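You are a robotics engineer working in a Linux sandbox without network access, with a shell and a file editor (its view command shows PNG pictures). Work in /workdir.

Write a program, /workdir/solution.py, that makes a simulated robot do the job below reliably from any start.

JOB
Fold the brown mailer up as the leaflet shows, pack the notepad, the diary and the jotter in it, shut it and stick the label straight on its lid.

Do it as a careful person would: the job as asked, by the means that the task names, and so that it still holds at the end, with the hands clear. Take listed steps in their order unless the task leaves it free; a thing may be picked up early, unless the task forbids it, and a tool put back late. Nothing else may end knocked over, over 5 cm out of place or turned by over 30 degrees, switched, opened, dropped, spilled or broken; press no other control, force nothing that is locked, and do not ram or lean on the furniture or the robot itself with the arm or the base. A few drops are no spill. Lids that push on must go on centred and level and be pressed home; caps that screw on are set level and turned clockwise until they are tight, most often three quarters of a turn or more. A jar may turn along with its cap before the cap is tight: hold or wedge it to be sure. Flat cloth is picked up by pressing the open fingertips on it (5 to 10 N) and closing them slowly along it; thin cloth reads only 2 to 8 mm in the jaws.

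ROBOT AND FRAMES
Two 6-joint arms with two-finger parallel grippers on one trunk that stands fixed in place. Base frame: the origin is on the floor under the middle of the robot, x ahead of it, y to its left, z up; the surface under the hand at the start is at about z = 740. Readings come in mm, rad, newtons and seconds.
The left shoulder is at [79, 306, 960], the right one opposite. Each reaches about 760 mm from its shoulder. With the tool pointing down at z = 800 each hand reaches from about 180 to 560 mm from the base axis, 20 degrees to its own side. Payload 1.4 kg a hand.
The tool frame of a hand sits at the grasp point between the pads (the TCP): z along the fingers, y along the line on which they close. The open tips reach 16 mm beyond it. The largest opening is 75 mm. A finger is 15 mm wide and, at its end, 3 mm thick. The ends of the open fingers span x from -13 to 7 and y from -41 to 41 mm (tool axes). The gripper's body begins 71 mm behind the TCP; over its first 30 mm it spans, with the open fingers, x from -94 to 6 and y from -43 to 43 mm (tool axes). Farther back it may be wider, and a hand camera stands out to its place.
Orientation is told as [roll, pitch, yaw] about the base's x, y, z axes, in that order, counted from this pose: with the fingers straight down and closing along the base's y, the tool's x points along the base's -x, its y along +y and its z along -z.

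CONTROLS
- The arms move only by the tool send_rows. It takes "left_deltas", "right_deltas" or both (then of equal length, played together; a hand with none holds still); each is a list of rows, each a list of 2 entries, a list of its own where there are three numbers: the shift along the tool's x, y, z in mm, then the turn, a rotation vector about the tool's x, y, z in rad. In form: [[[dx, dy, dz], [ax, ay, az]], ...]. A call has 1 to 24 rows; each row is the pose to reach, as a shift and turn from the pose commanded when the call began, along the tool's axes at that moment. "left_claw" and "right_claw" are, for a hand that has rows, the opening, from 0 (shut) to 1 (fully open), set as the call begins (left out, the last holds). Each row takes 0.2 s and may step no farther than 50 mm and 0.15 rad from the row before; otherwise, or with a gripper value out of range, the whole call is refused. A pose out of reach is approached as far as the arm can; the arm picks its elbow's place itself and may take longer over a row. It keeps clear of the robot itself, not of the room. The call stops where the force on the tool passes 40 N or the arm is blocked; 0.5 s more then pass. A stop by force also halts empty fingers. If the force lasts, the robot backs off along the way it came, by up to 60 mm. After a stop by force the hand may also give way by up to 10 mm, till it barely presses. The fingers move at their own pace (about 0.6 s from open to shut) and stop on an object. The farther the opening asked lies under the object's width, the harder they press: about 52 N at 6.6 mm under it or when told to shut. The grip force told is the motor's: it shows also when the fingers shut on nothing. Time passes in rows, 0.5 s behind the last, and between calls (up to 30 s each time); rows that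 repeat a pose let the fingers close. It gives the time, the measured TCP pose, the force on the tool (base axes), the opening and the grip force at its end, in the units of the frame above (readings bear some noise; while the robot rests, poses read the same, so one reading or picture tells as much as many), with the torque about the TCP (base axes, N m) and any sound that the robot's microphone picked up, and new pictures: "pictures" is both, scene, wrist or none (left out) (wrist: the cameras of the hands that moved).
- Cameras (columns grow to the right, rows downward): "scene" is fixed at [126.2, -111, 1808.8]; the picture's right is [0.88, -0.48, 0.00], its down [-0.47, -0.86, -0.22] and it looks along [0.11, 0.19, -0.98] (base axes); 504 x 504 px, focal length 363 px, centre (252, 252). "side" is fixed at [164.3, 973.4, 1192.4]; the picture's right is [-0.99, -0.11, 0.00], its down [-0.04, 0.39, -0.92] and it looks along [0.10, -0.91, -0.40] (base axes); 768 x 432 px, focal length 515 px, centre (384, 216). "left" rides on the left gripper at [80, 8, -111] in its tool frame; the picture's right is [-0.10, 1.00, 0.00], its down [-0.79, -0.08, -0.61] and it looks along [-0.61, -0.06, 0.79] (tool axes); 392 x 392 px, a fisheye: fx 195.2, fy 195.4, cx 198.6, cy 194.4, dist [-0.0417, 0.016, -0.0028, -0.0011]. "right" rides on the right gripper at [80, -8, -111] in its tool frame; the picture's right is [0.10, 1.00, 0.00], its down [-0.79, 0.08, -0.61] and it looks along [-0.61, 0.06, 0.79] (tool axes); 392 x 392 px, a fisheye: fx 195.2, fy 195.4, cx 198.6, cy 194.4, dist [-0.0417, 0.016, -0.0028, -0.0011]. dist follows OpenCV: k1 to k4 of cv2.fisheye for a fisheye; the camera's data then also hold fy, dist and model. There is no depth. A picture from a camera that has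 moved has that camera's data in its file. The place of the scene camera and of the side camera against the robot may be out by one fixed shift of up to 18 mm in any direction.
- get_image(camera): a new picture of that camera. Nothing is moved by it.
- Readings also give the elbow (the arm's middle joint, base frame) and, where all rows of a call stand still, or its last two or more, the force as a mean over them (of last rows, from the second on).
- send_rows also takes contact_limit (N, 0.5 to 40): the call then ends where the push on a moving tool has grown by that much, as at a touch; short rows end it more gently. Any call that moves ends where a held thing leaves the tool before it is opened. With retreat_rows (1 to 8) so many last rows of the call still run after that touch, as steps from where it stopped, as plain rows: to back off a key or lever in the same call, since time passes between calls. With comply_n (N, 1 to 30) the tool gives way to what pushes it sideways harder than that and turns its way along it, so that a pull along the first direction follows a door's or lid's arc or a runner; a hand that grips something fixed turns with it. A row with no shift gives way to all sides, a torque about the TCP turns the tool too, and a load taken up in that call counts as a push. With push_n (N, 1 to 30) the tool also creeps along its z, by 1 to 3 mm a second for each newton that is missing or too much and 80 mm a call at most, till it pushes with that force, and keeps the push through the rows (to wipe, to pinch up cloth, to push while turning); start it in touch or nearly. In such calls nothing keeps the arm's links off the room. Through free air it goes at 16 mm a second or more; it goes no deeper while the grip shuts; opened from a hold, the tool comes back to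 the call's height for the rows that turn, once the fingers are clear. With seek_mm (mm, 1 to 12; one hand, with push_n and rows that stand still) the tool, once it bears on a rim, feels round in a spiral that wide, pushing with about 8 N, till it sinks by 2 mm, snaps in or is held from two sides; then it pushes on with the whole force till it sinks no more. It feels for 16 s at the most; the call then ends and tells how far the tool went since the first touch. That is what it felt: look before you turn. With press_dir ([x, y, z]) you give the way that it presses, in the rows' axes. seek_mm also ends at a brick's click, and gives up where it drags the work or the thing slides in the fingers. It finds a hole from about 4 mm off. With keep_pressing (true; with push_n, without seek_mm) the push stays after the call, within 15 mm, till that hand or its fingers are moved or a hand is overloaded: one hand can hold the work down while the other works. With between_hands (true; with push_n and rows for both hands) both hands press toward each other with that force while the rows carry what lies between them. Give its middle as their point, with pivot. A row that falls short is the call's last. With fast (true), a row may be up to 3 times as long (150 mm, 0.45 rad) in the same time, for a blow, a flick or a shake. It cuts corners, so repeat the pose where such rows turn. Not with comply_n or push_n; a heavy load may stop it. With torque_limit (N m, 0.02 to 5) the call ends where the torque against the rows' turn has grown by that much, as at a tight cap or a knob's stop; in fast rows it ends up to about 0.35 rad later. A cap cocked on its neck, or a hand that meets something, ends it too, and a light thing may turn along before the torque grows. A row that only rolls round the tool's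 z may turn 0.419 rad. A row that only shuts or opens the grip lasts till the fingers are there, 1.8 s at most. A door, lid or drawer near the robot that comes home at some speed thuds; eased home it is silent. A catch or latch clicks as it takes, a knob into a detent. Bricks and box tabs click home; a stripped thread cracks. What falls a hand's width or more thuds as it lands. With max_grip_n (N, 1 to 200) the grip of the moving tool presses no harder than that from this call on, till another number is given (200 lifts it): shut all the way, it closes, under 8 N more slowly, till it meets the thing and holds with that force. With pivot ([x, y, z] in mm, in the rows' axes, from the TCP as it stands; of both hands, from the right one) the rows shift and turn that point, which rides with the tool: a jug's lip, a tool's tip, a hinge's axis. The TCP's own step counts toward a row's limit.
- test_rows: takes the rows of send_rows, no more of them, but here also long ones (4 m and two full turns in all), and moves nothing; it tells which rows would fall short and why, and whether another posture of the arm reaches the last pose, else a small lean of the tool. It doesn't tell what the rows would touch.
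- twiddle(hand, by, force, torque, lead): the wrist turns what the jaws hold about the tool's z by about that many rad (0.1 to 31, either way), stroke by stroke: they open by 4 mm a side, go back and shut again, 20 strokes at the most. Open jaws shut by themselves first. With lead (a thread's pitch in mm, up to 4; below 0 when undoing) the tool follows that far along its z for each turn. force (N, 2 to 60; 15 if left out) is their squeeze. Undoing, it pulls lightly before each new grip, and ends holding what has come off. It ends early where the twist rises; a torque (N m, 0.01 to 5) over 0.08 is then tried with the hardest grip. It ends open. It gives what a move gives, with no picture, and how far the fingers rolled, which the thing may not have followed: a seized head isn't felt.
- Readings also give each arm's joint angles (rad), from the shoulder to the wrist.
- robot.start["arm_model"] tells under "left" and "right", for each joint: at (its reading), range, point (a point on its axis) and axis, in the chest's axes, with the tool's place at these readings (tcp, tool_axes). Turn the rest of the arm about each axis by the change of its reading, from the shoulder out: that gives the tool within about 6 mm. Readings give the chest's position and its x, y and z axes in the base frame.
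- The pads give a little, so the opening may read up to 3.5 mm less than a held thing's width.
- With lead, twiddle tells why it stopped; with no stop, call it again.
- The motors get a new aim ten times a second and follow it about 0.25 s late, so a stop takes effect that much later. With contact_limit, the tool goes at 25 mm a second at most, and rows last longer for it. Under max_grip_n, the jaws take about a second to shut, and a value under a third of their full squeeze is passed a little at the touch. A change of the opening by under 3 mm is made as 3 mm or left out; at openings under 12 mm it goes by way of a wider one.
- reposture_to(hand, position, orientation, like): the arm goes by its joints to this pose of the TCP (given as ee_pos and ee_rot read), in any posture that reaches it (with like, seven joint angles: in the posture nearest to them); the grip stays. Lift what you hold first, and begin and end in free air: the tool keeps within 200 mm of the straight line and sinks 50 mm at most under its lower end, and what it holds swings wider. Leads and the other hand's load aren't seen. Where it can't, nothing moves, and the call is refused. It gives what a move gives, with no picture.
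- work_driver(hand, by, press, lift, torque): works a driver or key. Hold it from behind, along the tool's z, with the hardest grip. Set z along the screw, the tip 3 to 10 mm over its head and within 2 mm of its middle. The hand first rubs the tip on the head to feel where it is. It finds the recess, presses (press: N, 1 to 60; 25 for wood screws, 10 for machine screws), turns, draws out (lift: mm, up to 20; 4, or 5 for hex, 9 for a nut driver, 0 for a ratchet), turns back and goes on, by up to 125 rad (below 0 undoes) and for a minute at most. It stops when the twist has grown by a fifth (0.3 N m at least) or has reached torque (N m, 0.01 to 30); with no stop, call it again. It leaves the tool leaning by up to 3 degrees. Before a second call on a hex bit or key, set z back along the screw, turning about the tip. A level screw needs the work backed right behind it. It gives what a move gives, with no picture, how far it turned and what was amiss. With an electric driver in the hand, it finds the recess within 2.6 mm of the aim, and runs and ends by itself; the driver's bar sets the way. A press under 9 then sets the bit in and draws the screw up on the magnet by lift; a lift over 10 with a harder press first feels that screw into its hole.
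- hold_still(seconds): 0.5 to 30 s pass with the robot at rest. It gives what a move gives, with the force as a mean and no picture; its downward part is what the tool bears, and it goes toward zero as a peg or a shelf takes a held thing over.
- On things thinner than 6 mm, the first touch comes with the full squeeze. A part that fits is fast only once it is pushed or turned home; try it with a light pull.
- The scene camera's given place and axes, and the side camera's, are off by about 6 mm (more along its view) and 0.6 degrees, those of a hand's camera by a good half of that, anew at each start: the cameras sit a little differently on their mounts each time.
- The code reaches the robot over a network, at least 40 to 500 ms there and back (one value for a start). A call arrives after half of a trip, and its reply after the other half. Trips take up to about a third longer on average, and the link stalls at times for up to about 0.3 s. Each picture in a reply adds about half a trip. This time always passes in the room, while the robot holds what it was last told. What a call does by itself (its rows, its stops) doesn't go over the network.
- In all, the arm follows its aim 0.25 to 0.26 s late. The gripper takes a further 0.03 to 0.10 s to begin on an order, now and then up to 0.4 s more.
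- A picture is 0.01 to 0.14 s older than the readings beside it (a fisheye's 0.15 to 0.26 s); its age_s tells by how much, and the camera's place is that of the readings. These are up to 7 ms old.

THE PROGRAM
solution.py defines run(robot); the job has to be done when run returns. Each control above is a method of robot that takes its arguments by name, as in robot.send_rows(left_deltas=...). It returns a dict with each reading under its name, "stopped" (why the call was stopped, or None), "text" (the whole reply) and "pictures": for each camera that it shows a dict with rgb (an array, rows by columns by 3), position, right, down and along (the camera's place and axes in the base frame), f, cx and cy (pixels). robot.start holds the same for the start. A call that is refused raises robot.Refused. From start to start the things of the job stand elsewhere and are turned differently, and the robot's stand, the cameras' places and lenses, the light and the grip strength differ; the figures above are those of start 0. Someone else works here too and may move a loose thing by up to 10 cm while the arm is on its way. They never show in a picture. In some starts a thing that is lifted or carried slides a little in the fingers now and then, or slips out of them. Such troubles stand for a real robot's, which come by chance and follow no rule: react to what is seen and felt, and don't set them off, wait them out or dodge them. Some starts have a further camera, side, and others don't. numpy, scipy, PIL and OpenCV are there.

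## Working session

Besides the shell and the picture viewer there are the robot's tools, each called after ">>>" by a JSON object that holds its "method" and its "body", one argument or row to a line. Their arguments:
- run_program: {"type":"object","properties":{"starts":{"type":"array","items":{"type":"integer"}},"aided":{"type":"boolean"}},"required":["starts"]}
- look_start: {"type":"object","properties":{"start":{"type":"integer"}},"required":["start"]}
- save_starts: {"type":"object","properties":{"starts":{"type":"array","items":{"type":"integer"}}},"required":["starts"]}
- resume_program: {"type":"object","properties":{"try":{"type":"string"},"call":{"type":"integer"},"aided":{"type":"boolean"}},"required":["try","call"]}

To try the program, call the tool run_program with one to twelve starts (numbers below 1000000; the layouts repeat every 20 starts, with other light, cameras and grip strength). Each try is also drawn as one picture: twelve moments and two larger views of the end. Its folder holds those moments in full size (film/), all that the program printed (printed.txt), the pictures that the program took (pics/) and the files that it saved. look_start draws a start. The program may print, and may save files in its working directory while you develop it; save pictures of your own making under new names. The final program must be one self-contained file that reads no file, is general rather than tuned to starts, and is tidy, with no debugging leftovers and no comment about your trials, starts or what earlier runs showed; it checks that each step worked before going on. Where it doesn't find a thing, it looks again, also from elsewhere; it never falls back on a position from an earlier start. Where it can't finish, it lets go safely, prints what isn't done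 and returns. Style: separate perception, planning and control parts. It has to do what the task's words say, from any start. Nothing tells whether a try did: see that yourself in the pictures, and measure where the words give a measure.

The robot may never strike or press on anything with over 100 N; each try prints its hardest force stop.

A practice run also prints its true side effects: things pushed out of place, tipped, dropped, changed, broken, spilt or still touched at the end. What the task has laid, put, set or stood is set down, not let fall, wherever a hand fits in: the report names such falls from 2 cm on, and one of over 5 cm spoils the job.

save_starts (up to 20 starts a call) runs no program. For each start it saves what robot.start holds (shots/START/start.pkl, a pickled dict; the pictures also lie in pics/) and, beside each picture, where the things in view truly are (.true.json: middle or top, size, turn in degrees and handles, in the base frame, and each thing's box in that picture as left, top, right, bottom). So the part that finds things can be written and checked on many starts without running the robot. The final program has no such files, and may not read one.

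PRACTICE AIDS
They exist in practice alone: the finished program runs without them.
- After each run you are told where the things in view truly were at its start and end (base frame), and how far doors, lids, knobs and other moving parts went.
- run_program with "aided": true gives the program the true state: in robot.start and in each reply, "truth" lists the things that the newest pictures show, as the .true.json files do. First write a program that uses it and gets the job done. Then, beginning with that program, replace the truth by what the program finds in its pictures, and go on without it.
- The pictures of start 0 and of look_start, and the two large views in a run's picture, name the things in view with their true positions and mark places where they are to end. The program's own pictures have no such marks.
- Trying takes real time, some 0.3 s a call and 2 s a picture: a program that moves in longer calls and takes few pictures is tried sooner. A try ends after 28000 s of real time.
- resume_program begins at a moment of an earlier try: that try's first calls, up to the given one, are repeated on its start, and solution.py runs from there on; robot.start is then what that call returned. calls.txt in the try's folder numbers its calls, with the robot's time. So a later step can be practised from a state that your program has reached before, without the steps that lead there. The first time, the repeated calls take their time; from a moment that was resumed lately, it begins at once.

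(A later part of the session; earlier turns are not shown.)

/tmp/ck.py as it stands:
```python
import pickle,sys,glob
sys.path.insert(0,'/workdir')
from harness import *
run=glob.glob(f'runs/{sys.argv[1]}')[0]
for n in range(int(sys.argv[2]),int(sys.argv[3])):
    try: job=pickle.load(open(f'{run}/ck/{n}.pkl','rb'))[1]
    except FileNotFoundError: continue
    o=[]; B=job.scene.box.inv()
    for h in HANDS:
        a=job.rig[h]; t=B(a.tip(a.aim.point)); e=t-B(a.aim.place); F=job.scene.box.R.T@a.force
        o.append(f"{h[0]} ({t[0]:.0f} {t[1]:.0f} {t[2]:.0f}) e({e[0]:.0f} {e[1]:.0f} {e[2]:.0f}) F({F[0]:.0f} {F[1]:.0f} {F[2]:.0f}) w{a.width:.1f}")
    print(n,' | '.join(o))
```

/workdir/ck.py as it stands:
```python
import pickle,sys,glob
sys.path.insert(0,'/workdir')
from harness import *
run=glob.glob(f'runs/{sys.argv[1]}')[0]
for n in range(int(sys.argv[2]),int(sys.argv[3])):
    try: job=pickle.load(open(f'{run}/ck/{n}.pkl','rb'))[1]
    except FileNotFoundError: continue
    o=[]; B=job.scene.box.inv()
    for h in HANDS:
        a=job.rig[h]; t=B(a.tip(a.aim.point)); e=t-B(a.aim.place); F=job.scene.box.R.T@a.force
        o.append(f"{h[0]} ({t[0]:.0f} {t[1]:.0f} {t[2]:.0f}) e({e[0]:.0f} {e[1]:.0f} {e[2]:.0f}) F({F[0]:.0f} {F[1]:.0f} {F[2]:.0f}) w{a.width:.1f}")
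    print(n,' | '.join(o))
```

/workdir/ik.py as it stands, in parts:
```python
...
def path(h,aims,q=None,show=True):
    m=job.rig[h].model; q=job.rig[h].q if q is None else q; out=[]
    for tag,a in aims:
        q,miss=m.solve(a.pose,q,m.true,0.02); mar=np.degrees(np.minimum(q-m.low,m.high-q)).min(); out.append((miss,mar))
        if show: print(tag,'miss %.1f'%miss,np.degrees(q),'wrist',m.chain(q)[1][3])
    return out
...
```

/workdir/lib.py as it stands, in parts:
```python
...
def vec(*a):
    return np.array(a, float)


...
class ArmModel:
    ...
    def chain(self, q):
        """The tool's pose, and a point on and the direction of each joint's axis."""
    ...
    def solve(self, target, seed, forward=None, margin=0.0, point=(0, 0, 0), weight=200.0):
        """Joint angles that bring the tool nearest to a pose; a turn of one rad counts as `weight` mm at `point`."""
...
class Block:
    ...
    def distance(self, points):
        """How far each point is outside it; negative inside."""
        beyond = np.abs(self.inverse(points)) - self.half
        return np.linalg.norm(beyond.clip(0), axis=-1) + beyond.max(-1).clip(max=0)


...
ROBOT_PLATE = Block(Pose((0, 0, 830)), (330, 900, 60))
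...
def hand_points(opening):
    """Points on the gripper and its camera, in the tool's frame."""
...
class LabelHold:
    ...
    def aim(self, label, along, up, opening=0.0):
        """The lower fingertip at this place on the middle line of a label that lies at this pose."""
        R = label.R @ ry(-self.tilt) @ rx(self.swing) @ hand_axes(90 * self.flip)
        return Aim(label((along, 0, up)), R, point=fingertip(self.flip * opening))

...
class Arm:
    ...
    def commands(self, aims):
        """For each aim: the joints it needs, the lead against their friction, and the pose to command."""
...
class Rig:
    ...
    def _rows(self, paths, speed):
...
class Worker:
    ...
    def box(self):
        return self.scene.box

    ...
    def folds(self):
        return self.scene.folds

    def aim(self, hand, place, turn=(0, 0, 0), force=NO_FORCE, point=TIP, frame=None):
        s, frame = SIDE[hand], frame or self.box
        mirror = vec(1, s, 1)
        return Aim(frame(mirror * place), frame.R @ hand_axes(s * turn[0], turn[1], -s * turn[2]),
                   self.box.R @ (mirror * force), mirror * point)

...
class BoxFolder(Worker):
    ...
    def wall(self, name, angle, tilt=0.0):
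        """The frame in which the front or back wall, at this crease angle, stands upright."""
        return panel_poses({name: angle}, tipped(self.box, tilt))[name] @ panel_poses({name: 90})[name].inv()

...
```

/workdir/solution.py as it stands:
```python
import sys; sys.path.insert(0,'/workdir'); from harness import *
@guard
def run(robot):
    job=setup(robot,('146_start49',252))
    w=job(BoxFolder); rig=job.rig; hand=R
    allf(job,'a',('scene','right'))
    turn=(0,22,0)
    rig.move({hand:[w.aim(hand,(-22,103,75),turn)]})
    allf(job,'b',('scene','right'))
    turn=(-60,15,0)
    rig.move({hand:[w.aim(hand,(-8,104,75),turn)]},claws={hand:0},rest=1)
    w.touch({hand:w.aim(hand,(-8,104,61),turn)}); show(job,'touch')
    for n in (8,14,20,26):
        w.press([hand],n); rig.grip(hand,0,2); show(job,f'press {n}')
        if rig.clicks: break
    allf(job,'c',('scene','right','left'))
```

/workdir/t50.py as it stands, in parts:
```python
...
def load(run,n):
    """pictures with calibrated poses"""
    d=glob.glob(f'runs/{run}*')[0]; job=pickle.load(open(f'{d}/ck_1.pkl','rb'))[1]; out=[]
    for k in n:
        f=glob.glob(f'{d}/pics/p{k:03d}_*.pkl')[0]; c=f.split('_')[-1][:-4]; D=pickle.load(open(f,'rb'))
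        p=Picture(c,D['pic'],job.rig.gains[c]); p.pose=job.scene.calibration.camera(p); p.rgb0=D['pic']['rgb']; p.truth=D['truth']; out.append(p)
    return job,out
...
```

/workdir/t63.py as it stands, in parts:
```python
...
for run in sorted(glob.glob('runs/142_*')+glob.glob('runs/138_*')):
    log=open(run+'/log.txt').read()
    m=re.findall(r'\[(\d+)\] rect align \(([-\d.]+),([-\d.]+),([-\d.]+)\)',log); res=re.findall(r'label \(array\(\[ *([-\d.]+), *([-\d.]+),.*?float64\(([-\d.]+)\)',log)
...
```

```bash
cd /workdir && python3 ck.py 146_start54 148 186; echo; python3 ck.py 146_start63 88 128
```

```text
148 l (-4 198 151) e(-0 1 1) F(-0 -0 -2) w75.0 | r (-102 -78 75) e(1 -0 0) F(2 3 -2) w29.7
149 l (-4 198 151) e(0 2 1) F(0 0 -2) w75.0 | r (-10 -81 99) e(-0 -1 -1) F(-5 -2 -0) w0.0
150 l (-4 198 151) e(0 2 1) F(0 -1 -2) w75.0 | r (23 -56 48) e(-2 -1 -2) F(-7 -4 1) w0.0
151 l (-4 198 151) e(0 2 1) F(-1 -1 -2) w75.0 | r (24 -55 12) e(-1 -0 -0) F(-2 -2 2) w0.0
152 l (-4 198 151) e(0 2 1) F(0 -1 -2) w75.0 | r (24 -54 3) e(-1 1 3) F(1 -0 3) w0.0
153 l (-4 198 151) e(0 2 1) F(-0 -1 -2) w75.0 | r (21 -57 -1) e(-3 -3 -4) F(-1 -2 16) w0.0
154 l (-80 130 151) e(0 0 1) F(4 1 1) w0.0 | r (21 -57 -1) e(-3 -3 -4) F(-1 0 15) w0.0
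155 l (-113 27 25) e(-1 3 -1) F(0 0 2) w0.0 | r (21 -57 -1) e(-3 -3 -4) F(0 1 15) w0.0
156 l (-33 24 32) e(0 -0 -5) F(-9 -0 6) w0.0 | r (20 -56 -1) e(-4 -1 -3) F(1 -1 12) w0.0
157 l (-60 37 4) e(-45 13 -12) F(-8 -1 24) w0.0 | r (21 -56 -1) e(-3 -2 -4) F(3 0 13) w0.0
158 l (-64 34 11) e(0 0 0) F(-1 0 3) w0.0 | r (27 -53 3) e(0 0 0) F(2 0 1) w0.0
159 l (-101 26 35) e(3 2 -6) F(5 -0 -2) w0.0 | r (23 -57 -1) e(-1 -3 -4) F(3 0 13) w0.0
163 l (-118 75 96) e(2 1 -4) F(0 -0 -3) w0.0 | r (19 -58 -2) e(-1 -3 -4) F(2 0 14) w0.0
164 l (-118 75 96) e(0 0 0) F(1 -1 -0) w0.0 | r (19 -58 -2) e(-1 -3 -4) F(2 0 14) w0.0
165 l (-113 26 25) e(-1 2 -1) F(1 -0 2) w0.0 | r (19 -58 -1) e(-1 -3 -4) F(2 2 13) w0.0
166 l (-14 20 40) e(0 0 0) F(-0 -0 1) w0.0 | r (23 -53 4) e(0 0 0) F(0 1 0) w0.0
167 l (-14 19 40) e(0 0 0) F(-2 -1 2) w0.0 | r (24 -51 4) e(0 0 0) F(2 -0 1) w0.0
168 l (-15 18 41) e(0 0 0) F(-1 0 2) w0.0 | r (23 -51 4) e(0 0 0) F(1 1 -0) w0.0
169 l (-14 16 41) e(0 0 0) F(-1 -1 1) w0.0 | r (23 -50 5) e(0 0 0) F(2 1 -0) w0.0
170 l (-14 15 41) e(0 0 0) F(-1 -0 2) w0.0 | r (22 -50 4) e(0 0 0) F(1 0 0) w0.0
171 l (-15 15 41) e(-0 -0 -0) F(-1 -0 2) w0.0 | r (19 -53 3) e(-2 -2 -1) F(0 1 0) w0.0
172 l (-15 33 73) e(2 -0 -1) F(-1 -1 -2) w0.0 | r (19 -53 3) e(-2 -2 -1) F(-1 -1 1) w0.0
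173 l (-14 33 112) e(2 1 -0) F(-2 -1 -2) w0.0 | r (19 -53 3) e(-2 -2 -1) F(1 -1 1) w0.0
174 l (-15 33 112) e(0 0 0) F(-1 -1 -0) w0.0 | r (19 -53 3) e(-2 -2 -1) F(1 -1 1) w0.0
175 l (-17 32 151) e(-0 -0 1) F(-1 -1 -2) w0.0 | r (19 -53 3) e(-2 -2 -1) F(0 0 0) w0.0
176 l (-17 32 151) e(-0 -0 1) F(-2 -1 -1) w0.0 | r (19 -53 3) e(0 -1 -0) F(-3 -2 2) w0.0
177 l (-17 32 151) e(-0 -0 1) F(-1 -1 -2) w0.0 | r (15 -83 24) e(-6 -5 -7) F(6 4 -2) w0.0
178 l (-17 32 151) e(-0 -0 1) F(-1 -1 -3) w0.0 | r (17 -81 63) e(-4 -3 -7) F(-2 -2 -2) w0.0
179 l (-17 32 151) e(-0 -0 1) F(-1 -1 -2) w0.0 | r (19 -80 102) e(-3 -2 -5) F(4 2 -0) w0.0
180 l (-17 32 151) e(-0 -0 1) F(-1 -1 -2) w0.0 | r (19 -80 102) e(0 0 0) F(0 -1 1) w0.0
184 l (-16 39 152) e(-0 -0 1) F(-1 -1 -2) w0.0 | r (23 -72 144) e(1 -1 -2) F(-1 -0 -2) w0.0
185 l (-16 39 152) e(0 -0 1) F(-1 -0 -2) w0.0 | r (-10 -80 99) e(-0 -0 -1) F(2 0 -1) w0.0

88 l (176 161 51) e(-4 2 1) F(-6 -0 -0) w74.9 | r (163 -53 -1) e(-2 -2 -5) F(-0 1 12) w0.0
89 l (178 152 9) e(-2 0 -0) F(0 1 1) w74.9 | r (163 -53 -1) e(-2 -2 -5) F(3 1 11) w0.0
90 l (177 152 1) e(-3 -0 4) F(-2 1 4) w74.9 | r (163 -53 -1) e(-2 -2 -5) F(3 3 11) w0.0
91 l (176 140 2) e(-1 -4 1) F(1 8 1) w74.9 | r (160 -49 -1) e(-5 2 -4) F(-2 -5 13) w0.0
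92 l (176 132 27) e(-0 7 -10) F(-6 9 1) w74.9 | r (161 -50 -0) e(-4 2 -4) F(3 -2 12) w0.0
93 l (176 130 31) e(-0 10 -10) F(-3 8 0) w74.9 | r (161 -50 -0) e(-4 1 -4) F(3 0 14) w0.0
94 l (177 132 55) e(1 2 -0) F(8 -1 -1) w74.9 | r (162 -53 -1) e(-3 -1 -5) F(-1 -1 12) w0.0
98 l (177 132 55) e(1 2 -0) F(3 -1 -2) w74.9 | r (165 -52 64) e(0 -0 -0) F(-0 -0 -2) w0.0
99 l (185 166 40) e(0 1 0) F(-9 -4 1) w74.9 | r (-42 -0 50) e(0 -0 -0) F(3 6 -2) w0.0
100 l (185 166 41) e(0 1 1) F(-8 -3 1) w74.9 | r (-43 -0 11) e(-1 -0 -1) F(1 -1 2) w0.0
101 l (185 166 41) e(0 1 1) F(-8 -3 2) w74.9 | r (-42 2 4) e(0 2 4) F(0 -0 3) w0.0
102 l (186 167 41) e(1 2 1) F(-6 -4 2) w74.9 | r (-46 -0 -0) e(-4 -2 -4) F(-1 -1 15) w0.0
103 l (185 132 36) e(0 0 0) F(-0 -1 0) w74.9 | r (-39 5 5) e(2 3 1) F(1 1 1) w0.0
104 l (185 132 36) e(0 0 0) F(-1 1 -0) w74.9 | r (-41 3 4) e(1 1 1) F(1 -0 0) w0.0
105 l (186 164 59) e(1 -1 4) F(-1 -0 -1) w74.9 | r (-41 3 4) e(1 1 0) F(-0 -0 0) w0.0
106 l (185 165 94) e(0 -0 1) F(9 3 -1) w74.9 | r (-41 3 4) e(1 1 0) F(0 0 2) w0.0
107 l (184 164 91) e(0 0 0) F(-3 -2 -1) w74.9 | r (-41 3 4) e(1 1 0) F(0 0 2) w0.0
108 l (185 164 129) e(0 -1 -1) F(10 4 0) w74.9 | r (-41 3 4) e(1 1 0) F(-0 -1 1) w0.0
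109 l (188 164 166) e(3 -1 -3) F(5 3 0) w74.9 | r (-41 3 4) e(1 1 0) F(-1 -1 2) w0.0
110 l (187 164 166) e(3 -1 -3) F(7 3 0) w74.9 | r (-11 51 79) e(30 48 75) F(-1 -1 -2) w0.0
111 l (187 164 166) e(3 -1 -3) F(6 2 0) w74.9 | r (-29 32 110) e(26 45 74) F(3 5 -1) w0.0
115 l (186 164 166) e(3 -1 -3) F(6 3 -0) w74.9 | r (-37 25 154) e(19 38 80) F(1 0 -2) w0.0
116 l (184 165 40) e(-1 -0 -0) F(-8 -2 0) w74.9 | r (-19 40 129) e(23 40 79) F(-3 -4 -0) w0.0
117 l (184 164 40) e(-1 -1 -0) F(-7 -2 1) w74.9 | r (-17 42 85) e(25 42 73) F(-3 -5 1) w0.0
118 l (185 164 40) e(-0 -1 -0) F(-6 -3 2) w74.9 | r (-15 45 73) e(27 45 73) F(-2 -4 2) w0.0
119 l (185 164 40) e(-0 -1 -0) F(-8 -3 2) w74.9 | r (-26 34 67) e(-11 -12 -6) F(-3 -5 -0) w0.0
120 l (185 137 4) e(0 2 -1) F(11 5 -2) w74.9 | r (-26 34 67) e(-11 -12 -6) F(-2 -5 1) w0.0
121 l (184 72 11) e(-1 -10 6) F(6 2 -2) w74.9 | r (-29 38 66) e(-14 -7 -7) F(-1 -4 -0) w0.0
122 l (66 81 116) e(-8 -1 -4) F(-7 -2 -0) w74.9 | r (-26 29 64) e(-10 -16 -9) F(-2 -4 0) w0.0
123 l (154 175 86) e(-1 -0 0) F(-6 -3 1) w74.9 | r (-27 31 64) e(-12 -14 -9) F(0 -2 1) w0.0
127 l (167 192 86) e(-1 -0 0) F(-6 -3 0) w74.9 | r (6 80 223) e(8 19 90) F(2 2 -2) w0.0
```

```bash
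cd /workdir && sed -n '/^class Scene/,$p' src/d_scene.py; sed -n '/^def track/,/^def /p' src/d_scene.py
```

```text
class Scene:
    """What is known of the things on the table, kept up to date from the cameras."""

    def __init__(self, rig):
        self.rig = rig
        self.calibration = self.box = self.label = self.table = None
        self.folds = dict.fromkeys([*CREASES, "tilt"], 0.0)
        self.books, self.locked = {}, set()
        self.packed, self.labelled = 0, False

    @property
    def feeder(self):
        """The pose of the feeder's middle."""
        return self.label @ Pose((FEEDER_OFFSET, 0, -FEEDER[2] / 2))

    def lock(self, angles):
        self.folds.update(angles)
        self.locked.update(angles)

    def look(self, *cameras):
        pictures = [self.rig.picture(camera) for camera in cameras]
        for picture in pictures:
            if self.calibration:
                picture.pose = self.calibration.camera(picture)
            if self.table:
                picture.evidence[~self.table.backdrop(picture)] *= 0.1
        return pictures

    def locate(self, expected=None, doubtful=False):
        """Find the mailer again.

        expected: the likely values of the angles that have just been worked on; doubtful: whether they are as
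        likely to be as they were.
        """
        expected = expected or {}
        pictures = self.look("scene", *HANDS)
        play = [0.5] + [1.5 + 0.1 * np.linalg.norm(self.rig[hand].aim.force) for hand in HANDS]
        guesses = [{**self.folds, **expected}] + [self.folds] * doubtful

        def fits(box):
            return [track(pictures, play, box, folds, expected, 24, self.locked) for folds in guesses]

        found = fits(self.box)
        if max(fit[2] for fit in found) < 0.3:
            found += fits(track(pictures, play, self.box, guesses[-1], (), 110, self.locked)[0])
        self.box, self.folds, self.match = max(found, key=lambda fit: fit[2])
        if self.folds["tilt"] < 4:
            self.folds["tilt"] = 0.0
def track(pictures, play, box, angles, changed, travel, locked=()):
    """The mailer's pose and angles (its creases and its "tilt"), starting from what they are thought to be.

    play: how far each camera may be from its pose (mm); changed: the angles that may be far from what is
    thought; travel: how far the mailer may have slid (mm); locked: the angles that cannot change.  Also gives
    the share of the outline in view that was matched.
    """
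    def overlap(place, values):
        return SHAPE.overlap(pictures, tipped(place, values["tilt"]), values)

    def best(options, costs):
        return options[int(np.argmax([overlap(*option) - cost for option, cost in zip(options, costs)]))]

    expected = dict(angles)
    for step in (8.0, 4.0):
        for name in changed:
            coarse = np.arange(*ANGLE_RANGES[name.split()[-1]], step)
            values = np.r_[angles[name], coarse if step > 4 else angles[name] + vec(-8, -4, 4, 8)]
            box, angles = best([(box, {**angles, name: v}) for v in values], np.abs(values - expected[name]))
        for axis in np.diag([1, 1, 0.3]):
            shifts = np.linspace(-1, 1, 9) * travel * step / 8
            box, angles = best([(box @ Pose(d * axis * (1, 1, 0), rz(d * axis[2])), angles) for d in shifts],
                               4 * np.abs(shifts))

    names = [name for name, angle in angles.items() if name in changed or angle and name not in locked]
    sigmas = np.r_[6, 6, 2, [6 if name in changed else 3 for name in names], np.outer(play, [1] * 3 + [0.2] * 3).ravel()]

    def fitted(x):
        return box @ Pose((x[0], x[1], 0), rz(x[2])), {**angles, **{n: angles[n] + a for n, a in zip(names, x[3:])}}

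    def state(x):
        place, values = fitted(x)
        moved = [p.pose @ nudge(d) for p, d in zip(pictures, x[3 + len(names):].reshape(-1, 6))]
        return moved, tipped(place, values["tilt"]), values

    x, _, matched, drawn = fit_edges(pictures, state, sigmas, [8, 5, 3, 2])
    return *fitted(x), matched / max(drawn, 1)


# ---- Books, label and free table ---------------------------------------------

BOOKS = ("notepad", "diary", "jotter")
BOOK = vec(90, 56, 16)
LABEL = vec(90, 62)
FEEDER = vec(118, 120, 75)
FEEDER_OFFSET = 39.0                # from the label's middle to the feeder's, along the label


def cover(picture, book):
```

```bash
cd /workdir && cat src/k_label.py; python3 ck.py 146_start49 552 562; python3 ck.py 146_start49 612 640
```

```text
class Labeller(Worker):
    """Takes the label off its feeder with the right hand and sticks it on the lid."""

    VIEWS = (((60, 30, 140), (80, 0, 20)), ((100, 0, 150), (0, -10, 25)), ((75, 55, 140), (80, 5, 35)),
             ((100, 40, 150), (20, 0, 40)), ((85, 85, 140), (80, 8, 50)))
    HOLDING_TURNS = ((-30, 0, 35), (10, -10, 35), (45, -10, 35), (80, 0, 35), (45, -25, 25), (-30, 15, 45))

    def stick(self):
        if not self.scene.labelled:
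            hold = self.prepare()
            try:
                self.take(hold)
                place = self.align(hold)
            except Blocked:
                self.put_back(hold)
                raise
            self.scene.labelled = True
            self.lay(hold, place)
        self.dab()
        self.inspect()

    def prepare(self):
        """Gives a hold in which the label can be both taken and laid, sliding the mailer where that needs it."""
        rig, scene = self.rig, self.scene
        for _ in range(4):
            self.step_aside(LEFT)
            self.sight()
            holds = [hold for hold in label_holds(rig[RIGHT].model, scene) if rig.can_follow(RIGHT, hold.taking(scene.label))]
            for hold in holds:
                if self.can_lay(hold, self.box):
                    return hold
            for station, hold in product(label_stations(scene), holds):
                if all(self.can_lay(hold, station @ Pose((du, 0, 0), rz(turn))) for du, turn in ((-6, -4), (6, 4))):
                    self.drag([station], (0, 85, LABEL_PLACE.p[2]))
                    break
        raise Failed("the label is out of reach")

    def can_lay(self, hold, box):
        aims = hold.laying(box)
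        return feasible(self.rig[RIGHT].model, aims, 14, [Block(self.scene.feeder, FEEDER)]) and self.rig.can_follow(RIGHT, aims)

    def left_way(self, ways):
        """The first of these lists of aims that the left hand can follow beside the right one."""
        for aims in ways:
            if feasible(self.rig[LEFT].model, aims, 0) and self.rig.can_follow(LEFT, aims):
                return aims
        raise Blocked("the left hand has no room beside the right")

    def sight(self):
        """Find the label again, from close above it."""
        scene = self.scene
        for _ in range(4):
            pictures = self.look_at(RIGHT, scene.label.p)
            found, drop = fit_label(pictures[0], find_label(pictures) or scene.label, on_feeder=True)
            moved = np.linalg.norm(found.p - scene.label.p) > 20
            scene.label = found
            if drop > 0.6 and not moved:
                return
        raise Failed("the label is not found")

    def take(self, hold):
        """Bring one finger under the label's overhanging end and close on it while rising."""
        rig, label = self.rig, self.scene.label
        self.travel(RIGHT, hold.aim(label, -60, 40, 40), claws={RIGHT: 40})
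        rig.move({RIGHT: hold.aim(label, -54, -16, 40)}, speed=100)
        rig.move({RIGHT: hold.aim(label, hold.PINCH, -16, 40)}, speed=60, rest=1)
        rig.move({RIGHT: hold.aim(label, hold.PINCH + 1, -4, 16)}, claws={RIGHT: 16}, rest=2, max_grip_n=30)
        rig.move({RIGHT: hold.aim(label, hold.PINCH, 3)}, claws={RIGHT: 0}, rest=4)
        rig.move({RIGHT: [hold.aim(label, -33, 22), hold.aim(label, -40, hold.landing[1] + 15)]}, speed=60)

    def put_back(self, hold):
        """After a failed try: open the fingers where the label was taken, in case that they hold it."""
        rig, label = self.rig, self.scene.label
        self.back_off(LEFT)
        if rig[RIGHT].width < 3:
            self.travel(RIGHT, hold.over(label, 20))
            rig.move({RIGHT: hold.descent(label)}, speed=40)
            rig.move({RIGHT: [hold.aim(label, -31, -6, 24), hold.aim(label, -58, -6, 24)]}, claws={RIGHT: 24}, speed=30)
        self.back_off(RIGHT)

    def align(self, hold):
        """Look at the label over the lid; gives the pose to lay it at, allowing for how it sits in the fingers."""
        self.travel(RIGHT, hold.over(self.box @ LABEL_PLACE, 33))
        self.travel(LEFT, self.aim(LEFT, (70, 150, 160), (45, 0, 35)), claws={LEFT: 0})
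        self.travel(LEFT, *self.left_way([self.aim(LEFT, *view)] for view in self.VIEWS))
        self.scene.locate()
        meant = hold.carried(self.rig[RIGHT].pose)
        seen, drop = fit_label(*self.scene.look(LEFT), meant)
        if drop < 0.5:
            raise Blocked("the label is not in the fingers")
        return self.box @ LABEL_PLACE @ seen.inv() @ meant

    def lay(self, hold, place):
        """Lower the label onto the lid, far end first, and let it go while the left hand holds it down."""
        rig, spot = self.rig, LABEL_PLACE((20, 0, 0))
        with suppress(Blocked):
            rig.move({RIGHT: hold.over(place, 12)}, speed=80, rest=1)
            rig.move({RIGHT: hold.descent(place)}, speed=40, rest=1)
        with suppress(Blocked):
            above, down = self.left_way([self.aim(LEFT, spot + (0, 0, z), turn) for z in (45, 0)] for turn in self.HOLDING_TURNS)
            self.travel(LEFT, above)
            self.touch({LEFT: down})
            self.press([LEFT], 8)
        rig.move({RIGHT: hold.aim(place, -33, 6, 14)}, claws={RIGHT: 14}, rest=2)
        rig.move({RIGHT: [hold.aim(place, -45, 6, 14), hold.aim(place, -70, 10, 14)]}, speed=30, rest=1)
        rig.move({RIGHT: hold.aim(place, -60, 80, 14)})
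        self.lift_off([LEFT], 45)

    def dab(self):
        """Press the label down from end to end."""
        for hand in HANDS:
            self.step_aside(hand)
        spots = [self.box(LABEL_PLACE((u, 0, 0))) for u in (0, -18, -36, 36)]
        R = plan_press(self.rig[LEFT].model, LEFT, spots)
        if R is None:
            raise Failed("the label is out of reach")
        self.travel(LEFT, Aim(spots[0] + (0, 0, 50), R), claws={LEFT: 0})
        for spot in spots:
            self.touch({LEFT: Aim(spot, R)})
            self.press([LEFT], 6)
            self.lift_off([LEFT], 15)
        self.lift_off([LEFT], 90)

    def inspect(self):
        self.scene.locate({"lid": 90})
        meant = self.box @ LABEL_PLACE
        seen, drop = fit_label(*self.scene.look(LEFT), meant)
        if drop < 0.4 or abs(seen.yaw - meant.yaw) > 6:
            raise Failed("the label is not seen to lie straight on the lid")
552 l (-13 341 202) e(-1 -1 2) F(1 0 -1) w0.0 | r (29 -367 117) e(1 1 2) F(0 1 3) w39.4
553 l (-13 341 202) e(-1 -1 2) F(1 1 -1) w0.0 | r (31 -365 58) e(-2 2 -1) F(1 -2 3) w39.4
554 l (-13 341 202) e(-1 -1 2) F(1 1 -1) w0.0 | r (53 -355 59) e(-1 1 -0) F(-2 -2 2) w39.4
555 l (-13 341 202) e(-1 -1 2) F(1 0 -2) w0.0 | r (51 -356 71) e(-4 1 0) F(2 2 0) w16.3
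556 l (-13 341 203) e(-1 -1 3) F(1 0 -2) w0.0 | r (61 -351 86) e(7 5 8) F(4 2 -3) w0.6
557 l (-13 341 203) e(-1 -1 3) F(1 1 -1) w0.0 | r (47 -358 155) e(1 2 -0) F(0 1 -3) w0.6
558 l (-13 341 203) e(-1 -1 3) F(1 -0 -1) w0.0 | r (4 -21 159) e(1 -1 1) F(-1 -7 0) w0.6
559 l (56 181 167) e(-8 15 4) F(-4 -0 -1) w0.0 | r (4 -21 160) e(1 -1 1) F(-2 -8 -0) w0.6
560 l (56 182 167) e(0 0 0) F(1 -0 -1) w0.0 | r (4 -21 160) e(1 -1 1) F(-2 -8 -0) w0.6
561 l (56 182 167) e(0 1 0) F(0 0 0) w0.0 | r (4 -20 160) e(1 -0 1) F(-2 -7 -0) w0.6
612 l (61 32 141) e(1 1 1) F(-4 2 -0) w0.0 | r (3 -16 160) e(-0 3 1) F(-3 -8 -2) w0.6
613 l (61 32 141) e(1 1 1) F(-4 3 0) w0.0 | r (7 -18 138) e(-0 3 1) F(-0 1 2) w0.6
615 l (61 32 141) e(1 0 1) F(-3 2 -0) w0.0 | r (-23 -20 72) e(4 1 5) F(2 2 3) w0.6
616 l (22 -19 104) e(-0 1 -1) F(3 -2 -0) w0.0 | r (-23 -20 72) e(4 0 5) F(2 1 3) w0.6
617 l (23 -21 80) e(1 -1 11) F(2 -1 5) w0.0 | r (-24 -20 72) e(3 0 5) F(1 -1 2) w0.6
618 l (24 -22 73) e(2 -2 16) F(2 1 8) w0.0 | r (-24 -21 72) e(3 -1 5) F(1 -0 1) w0.6
619 l (23 -9 62) e(-2 13 -11) F(-4 3 1) w0.0 | r (-25 -22 72) e(3 -1 5) F(-1 -0 2) w0.6
620 l (22 -9 62) e(-2 13 -11) F(-2 2 3) w0.0 | r (-31 -22 66) e(-3 -2 0) F(-4 -6 0) w14.4
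621 l (22 -9 62) e(-2 13 -11) F(-1 2 2) w0.0 | r (-65 -21 69) e(0 -0 -1) F(2 4 -2) w14.4
622 l (16 -7 65) e(-9 14 -8) F(4 -1 8) w0.0 | r (-71 -31 111) e(-16 -11 -29) F(-5 -1 -15) w14.4
623 l (25 -19 119) e(1 2 0) F(1 2 -2) w0.0 | r (-61 -24 138) e(-6 -4 -2) F(-2 -1 -3) w14.4
624 l (17 53 136) e(2 -17 -3) F(3 -2 -0) w0.0 | r (-58 -23 138) e(-4 -3 -2) F(-0 -0 -2) w14.4
625 l (17 52 136) e(0 0 0) F(-0 0 -0) w0.0 | r (-58 -23 138) e(-4 -3 -2) F(-0 -0 -2) w14.4
626 l (17 53 136) e(-0 0 -0) F(0 -1 -0) w0.0 | r (-58 -23 138) e(-3 -2 -2) F(-2 1 -2) w14.4
627 l (17 54 136) e(2 -16 -34) F(1 -2 -1) w0.0 | r (-58 -23 138) e(-3 -2 -2) F(-2 -0 -2) w14.4
628 l (16 54 136) e(0 0 0) F(0 -0 0) w0.0 | r (-58 -23 138) e(-3 -2 -2) F(-2 -0 -2) w14.4
629 l (17 54 136) e(1 -8 -36) F(-2 1 -2) w0.0 | r (-58 -23 138) e(-3 -2 -2) F(-1 1 -2) w14.4
630 l (16 54 136) e(0 0 0) F(0 -0 -0) w0.0 | r (-58 -23 138) e(-3 -2 -2) F(-1 1 -2) w14.4
631 l (17 54 136) e(1 -17 -31) F(-1 -1 -2) w0.0 | r (-57 -22 138) e(-3 -2 -2) F(-1 1 -2) w14.4
632 l (17 54 136) e(0 0 0) F(1 -0 -0) w0.0 | r (-57 -22 138) e(-3 -2 -2) F(-1 1 -2) w14.4
633 l (40 71 193) e(-3 1 -1) F(-7 3 -2) w0.0 | r (-57 -22 138) e(-3 -2 -2) F(-1 0 -3) w14.4
634 l (40 72 193) e(-3 1 -1) F(-5 1 -2) w0.0 | r (-52 -20 143) e(-1 2 1) F(-2 -9 0) w14.4
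635 l (40 71 193) e(-3 1 -1) F(-5 1 -2) w0.0 | r (-52 -21 143) e(-1 1 1) F(-1 0 0) w39.4
639 l (49 71 193) e(-3 1 -1) F(-4 2 -2) w0.0 | r (-61 -3 169) e(-0 -1 0) F(1 -3 -2) w39.4
```

```bash
cd /workdir && grep -H '   hold ' runs/1[34]*/log.txt | sed 's/runs\///; s/\/log.txt//' | tail -32; for d in runs/146_*; do echo $d $(grep 'left way' $d/log.txt | tr -d '\n'); done; cat dry.py | head -60; cat dryall
```

```text
138_start32:   hold 50 -15 1 station [351.  -4.] -4 label [ 350. -398.] -30
138_start33:   hold 35 0 1 station [355.  -7.] 4 label [ 397. -308.] 20
138_start35:   hold 50 0 1 station [357.  -7.] 2 label [ 517. -265.] 3
138_start37:   hold 50 0 1 station [350.   9.] -4 label [ 417. -222.] -7
138_start38:   hold 50 -15 1 station [355.  -5.] 2 label [ 605. -321.] 30
138_start43:   hold 35 45 -1 station [391.  44.] 15 label [ 241. -224.] 35
138_start43:   hold 35 45 -1 station [390.  45.] 15 label [ 241. -222.] 35
142_start36:   hold 50 30 -1 station [424.  -2.] 0 label [ 382. -450.] 27
142_start37:   hold 50 0 1 station [351.  10.] -3 label [ 415. -223.] -7
142_start39:   hold 50 30 -1 station [424. -17.] -1 label [ 331. -305.] 19
142_start41:   hold 50 0 1 station [357.  -4.] 1 label [ 438. -435.] -21
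142_start44:   hold 50 0 1 station [349. -11.] 1 label [ 554. -241.] -19
142_start45:   hold 50 -30 1 station [355.  -1.] 1 label [ 290. -291.] -24
142_start47:   hold 50 30 -1 station [432.  -7.] 0 label [ 360. -337.] 33
142_start48:   hold 50 0 1 station [359.  -9.] 1 label [ 559. -350.] -4
146_start49:   hold 35 -30 1 station [342. -11.] 2 label [ 434. -352.] 27
146_start49:   hold 35 -30 1 station [342. -10.] 2 label [ 435. -355.] 27
146_start51:   hold 50 0 -1 station [371.   6.] 16 label [ 396. -477.] 34
146_start52:   hold 50 -15 1 station [358.  -5.] -1 label [ 345. -398.] -30
146_start53:   hold 35 0 1 station [356.  -7.] 1 label [ 394. -310.] 20
146_start54:   hold 50 0 1 station [359.   6.] 1 label [ 405. -226.] -7
146_start55:   hold 50 0 1 station [355.  -6.] 1 label [ 514. -267.] 2
146_start58:   hold 50 -15 1 station [360.  -4.] 0 label [ 602. -322.] 30
146_start60:   hold 50 45 -1 station [430.  -4.] 5 label [ 289. -279.] 16
146_start70:   hold 50 0 1 station [352. -10.] -2 label [ 342. -355.] -39
runs/146_start42
runs/146_start49 left way 0 left way 0
runs/146_start51 left way 1 left way 0
runs/146_start52 left way 0 left way 0
runs/146_start53 left way 0 left way 1
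runs/146_start54 left way 0 left way 0
runs/146_start55 left way 0 left way 0
runs/146_start58 left way 0 left way 0
runs/146_start60 left way 0 left way 0
runs/146_start63
runs/146_start66
runs/146_start70 left way 0 left way 0
"""offline dry run: ideal world, real planning + kinematics"""
import sys,pickle,inspect,time,tl,lib
from lib import *
np.set_printoptions(precision=0,suppress=True,linewidth=200)
SURV=pickle.load(open('surveys.pkl','rb'))
class Flat:
    def __init__(s,y0): s.y0=y0
    def room(s,p): return np.minimum(np.minimum(660-p[...,0],s.y0+540-p[...,1]),p[...,0]-200)
class FRobot:
    def __init__(s,st): s.start=st
LOG=[]
def names(): return [f.function for f in inspect.stack(0)[2:] if f.function not in('move','grip','<lambda>','repeat','fold','attempt','travel','touch','hold','press','lift_off','one','<module>','<genexpr>','<listcomp>')]
def send(rig,plan,claws,options,*a):
    plan=rig._split_long_rows(plan); nm=names(); rig.calls=getattr(rig,'calls',0)+1+len(next(iter(plan.values())))//25
    for h,rows in plan.items():
        a=rig[h]
        if len(plan)==1: LAST[h]=nm[0]
        if h in claws: a.width=56 if claws[h]==0 and nm[0]=='fetch' else claws[h]
        for r in rows: LOG.append((nm,h,r,a.width,dict(rig.scene.books),rig.scene.box))
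        a.aim,a.aim_q,a.slack,a.command=rows[-1]; a.q=a.aim_q
    if nm[0]=='click_home': rig.clicks+=1
Rig._send=send
def locate(s,expected=None,**k): s.folds={**s.folds,**(expected or {})}; s.rig.looks+=1
Scene.locate=locate; Scene.look=lambda s,*c:[None]
Worker.pinches=lambda s,h,n=1:n==3 or s.rig[h].aim.force.any() and LAST.get(h) in('take_front_wall','raise_side','take_lid','pinch_lid','fold_wing') or LAST.get(h)=='catch_front_wall'
LAST={}
def psight(s,b,among,p=None):
    if not p: s.look_at(LEFT,s.scene.books[b].p)
    return True
Packer.sight=psight
def packed(s,b,l):
    s.rig.move({LEFT: s.in_box(0, -25, 215, 130)}); s.scene.books[b]=Pose((9999,0,0)); return True
Packer.lies_packed=packed
Labeller.sight=lambda s:s.look_at(RIGHT,s.scene.label.p)
lib.fit_label=lambda P,pose,**k:(pose,1)
Rig.can_follow=lambda *a:True
_rep=Worker.repeat
def rep(s,what,hand,act,done,expected=None,tries=3): act(); s.scene.locate(expected)
Worker.repeat=rep
def world(k,jit=None):
    T=tl.truth(k); st=tl.start(k); rig=Rig(FRobot(st)); sc=Scene(rig); rig.scene=sc; rig.looks=0
    sc.box=tl.mpose(T); sc.label=Pose(T['label']['centre'],rz(T['label']['yaw']+90)); sc.label.p[2]=815
    sc.books={b:Pose((*T[b]['centre'][:2],756),rz(T[b]['yaw'])) for b in BOOKS}
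    sc.table=SURV[k][3] if k in SURV else Flat(sc.box.p[1])
    w=Worker(rig,sc)
    for h in HANDS: w.step_aside(h)
    return rig,sc
def one(k,verbose=False,only=None):
    LOG.clear(); rig,sc=world(k); S=Stations(sc); f=lambda P:f'({P.p[0]:.0f},{P.p[1]:.0f})'; b0=dict(sc.books); t0=time.time()
    out=[f'{k}: A{f(S.raising)} B{f(S.folding)} R{f(S.rolling)} P{f(S.packing)}']
    for name,W,step,_ in STEPS[1:]:
        if only and step.__name__ not in only: continue
        try: step(W(rig,sc))
        except Failed as e:
            import traceback; out.append(f'FAIL {[t.name for t in traceback.extract_tb(e.__traceback__)][1:4]} {e}')
            for h in HANDS: rig[h].q=rig[h].model.at.copy(); rig[h].aim_q=rig[h].q.copy(); rig[h].aim=Aim(rig[h].tip(),rig[h].pose.R); rig[h].command=rig[h].model.told(rig[h].q)
        if step.__name__=='make_room': out.append('slid '+' '.join(f'{b[0]}{f(b0[b])}>{f(sc.books[b])}' for b in BOOKS if sc.books[b] is not b0[b]))
    out.append(f'end{f(sc.box)}/{sc.box.yaw:.0f}')
    F=Block(sc.feeder,FEEDER); bad={}
    def note(k,v): bad[k]=min(bad.get(k,99),v)
#!/bin/bash
cd /workdir; python3 dry.py 0 1 2 3 4 5 6 7 8 9 > o1 2>&1 &
python3 dry.py 10 11 12 13 14 15 16 17 18 19 > o2 2>&1; wait; cat o1 o2 | sed -E 's/\[[0-9]+ calls.*//'
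```

```bash
cd /workdir && cat > t70.py <<'EOF'
import sys,pickle,glob
sys.path.insert(0,'/workdir')
from harness import *
np.set_printoptions(precision=0,suppress=True,linewidth=200)
for run,ck in (('146_start66',121),('146_start66',161),('146_start66',226),('146_start54',133),('146_start42',151)):
    job=pickle.load(open(f'runs/{run}/ck/{ck}.pkl','rb'))[1]
    w=job(BoxFolder); rig=job.rig; hand=R; tilt=w.folds['tilt']; a=rig[hand]
    print(run,ck,w.box.p,round(w.box.yaw),round(tilt),a.width)
    old=[w.aim(hand, (-59, 60, 34), (-90,0,20), (0, 0, -7), frame=w.wall("front", 100 * s, tilt * (1 - s))) for s in (0.2, 0.5, 0.8, 1.0)]
    new=[w.aim(hand, (-59, 60, 34), (-90,-10*(1-s),20), (0, 0, -2-5*s), frame=w.wall("front", 100 * s, tilt * (1 - s))) for s in (0.4, 0.7, 1.0)]
    for aims in (old,new):
        rows=a.commands(rig._rows({hand:aims},80)[hand])
        print('  ',np.array([ROBOT_PLATE.distance(r[3](hand_points(3))).min() for r in rows]), 'wrist x',np.array([a.model.chain(a.model.solve(r[3],r[1]))[1][3][0] for r in rows[:5]]))
        print('     cam',rows[2][3](vec(90,0,-120)),'wrist pts',a.model.chain(a.model.solve(rows[2][3],rows[2][1]))[1][2:5].ravel())
EOF
python3 t70.py; grep -n 'robot.s body' -r runs/1[2-4]*/log.txt | sed -E 's/.*\] //; s/: .*//' | sort | uniq -c
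```

```text
146_start66 121 [334.  95. 740.] 6 37 2.7
   [11.  3. -4.  4. 14. 25. 37. 50. 64. 79. 93.] wrist x [150. 151. 151. 167. 185.]
     cam [ 220. -126.  887.] wrist pts [  97. -197. 1209.  151.  -44. 1015.  175.   20.  967.]
   [26. 26. 30. 34. 42. 50. 59. 69. 81. 93.] wrist x [161. 174. 188. 203. 221.]
     cam [ 243. -117.  904.] wrist pts [ 106. -204. 1210.  188.  -31. 1045.  216.   29.  993.]
146_start66 161 [334. 100. 740.] 8 36 2.7
   [ 7. -0. -7.  2. 12. 24. 36. 50. 64. 80. 96.] wrist x [149. 150. 151. 167. 185.]
     cam [ 224. -124.  885.] wrist pts [  98. -195. 1208.  151.  -45. 1012.  175.   20.  965.]
   [26. 27. 29. 34. 42. 50. 59. 70. 83. 96.] wrist x [159. 173. 188. 203. 222.]
     cam [ 247. -115.  902.] wrist pts [ 106. -202. 1209.  188.  -30. 1043.  216.   30.  992.]
146_start66 226 [333. 106. 740.] 9 36 2.7
   [ 7. -1. -9. -0. 10. 22. 35. 49. 63. 79. 95.] wrist x [150. 151. 151. 167. 185.]
     cam [ 228. -122.  882.] wrist pts [  98. -193. 1207.  151.  -45. 1009.  175.   20.  963.]
   [25. 23. 28. 33. 40. 49. 58. 70. 82. 95.] wrist x [161. 174. 188. 203. 222.]
     cam [ 251. -112.  900.] wrist pts [ 107. -200. 1208.  188.  -29. 1041.  217.   31.  991.]
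146_start54 133 [341.  77. 740.] 6 41 2.8
   [32. 21. 10. 19. 27. 35. 44. 55. 66. 79. 94.] wrist x [159. 158. 157. 174. 190.]
     cam [ 236. -136.  902.] wrist pts [  94. -217. 1215.  157.  -60. 1028.  184.    6.  983.]
   [44. 47. 49. 53. 58. 64. 73. 82. 94.] wrist x [175. 191. 208. 225. 242.]
     cam [ 268. -124.  913.] wrist pts [ 110. -212. 1211.  208.  -39. 1057.  241.   18. 1004.]
146_start42 151 [343.   3. 740.] 3 43 2.7
   [ 47.  35.  25.  38.  45.  53.  62.  72.  82.  95. 108.] wrist x [176. 173. 172. 191. 207.]
     cam [ 236. -211.  898.] wrist pts [  81. -268. 1223.  172. -127. 1035.  210.  -68.  989.]
   [ 61.  63.  63.  68.  73.  79.  88.  98. 108.] wrist x [194. 210. 227. 244. 261.]
     cam [ 268. -201.  908.] wrist pts [  98. -257. 1221.  227. -110. 1062.  269.  -62. 1007.]
      1 back_off/put_back
      1 back_off/raise_front_wall
      2 back_off/start_over
      8 bend_front_wall/raise_front_wall
      3 catch_front_wall/raise_front_wall
      2 click_home/lock_side
      1 fold_ear/fold_ears
      1 fold_right_wall
      4 press/hold
      1 runs/145_start43/log.txt:13:42 37 feeder 6/6 plate 0 2.5 False right hand would fall short
      1 runs/145_start43/log.txt:14:42 45 feeder 5/5 plate 11 2.4 False right hand would fall short
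      1 runs/145_start43/log.txt:18:35 37 feeder 2/2 plate 5 2.5 False right hand would fall short
      1 runs/145_start43/log.txt:19:35 45 feeder 1/1 plate 15 2.4 False right hand would fall short
      1 runs/145_start43/log.txt:3:58 37 feeder 5/5 plate -8 2.5 False right hand would fall short
      1 runs/145_start43/log.txt:4:58 45 feeder 4/4 plate 2 2.3 False right hand would fall short
      1 runs/145_start43/log.txt:8:50 37 feeder 6/6 plate -5 2.5 False right hand would fall short
      1 runs/145_start43/log.txt:9:50 45 feeder 5/5 plate 7 2.4 False right hand would fall short
      1 take_lid/fold_right_wall
      1 travel/fold_right_wall
      1 travel/take
```

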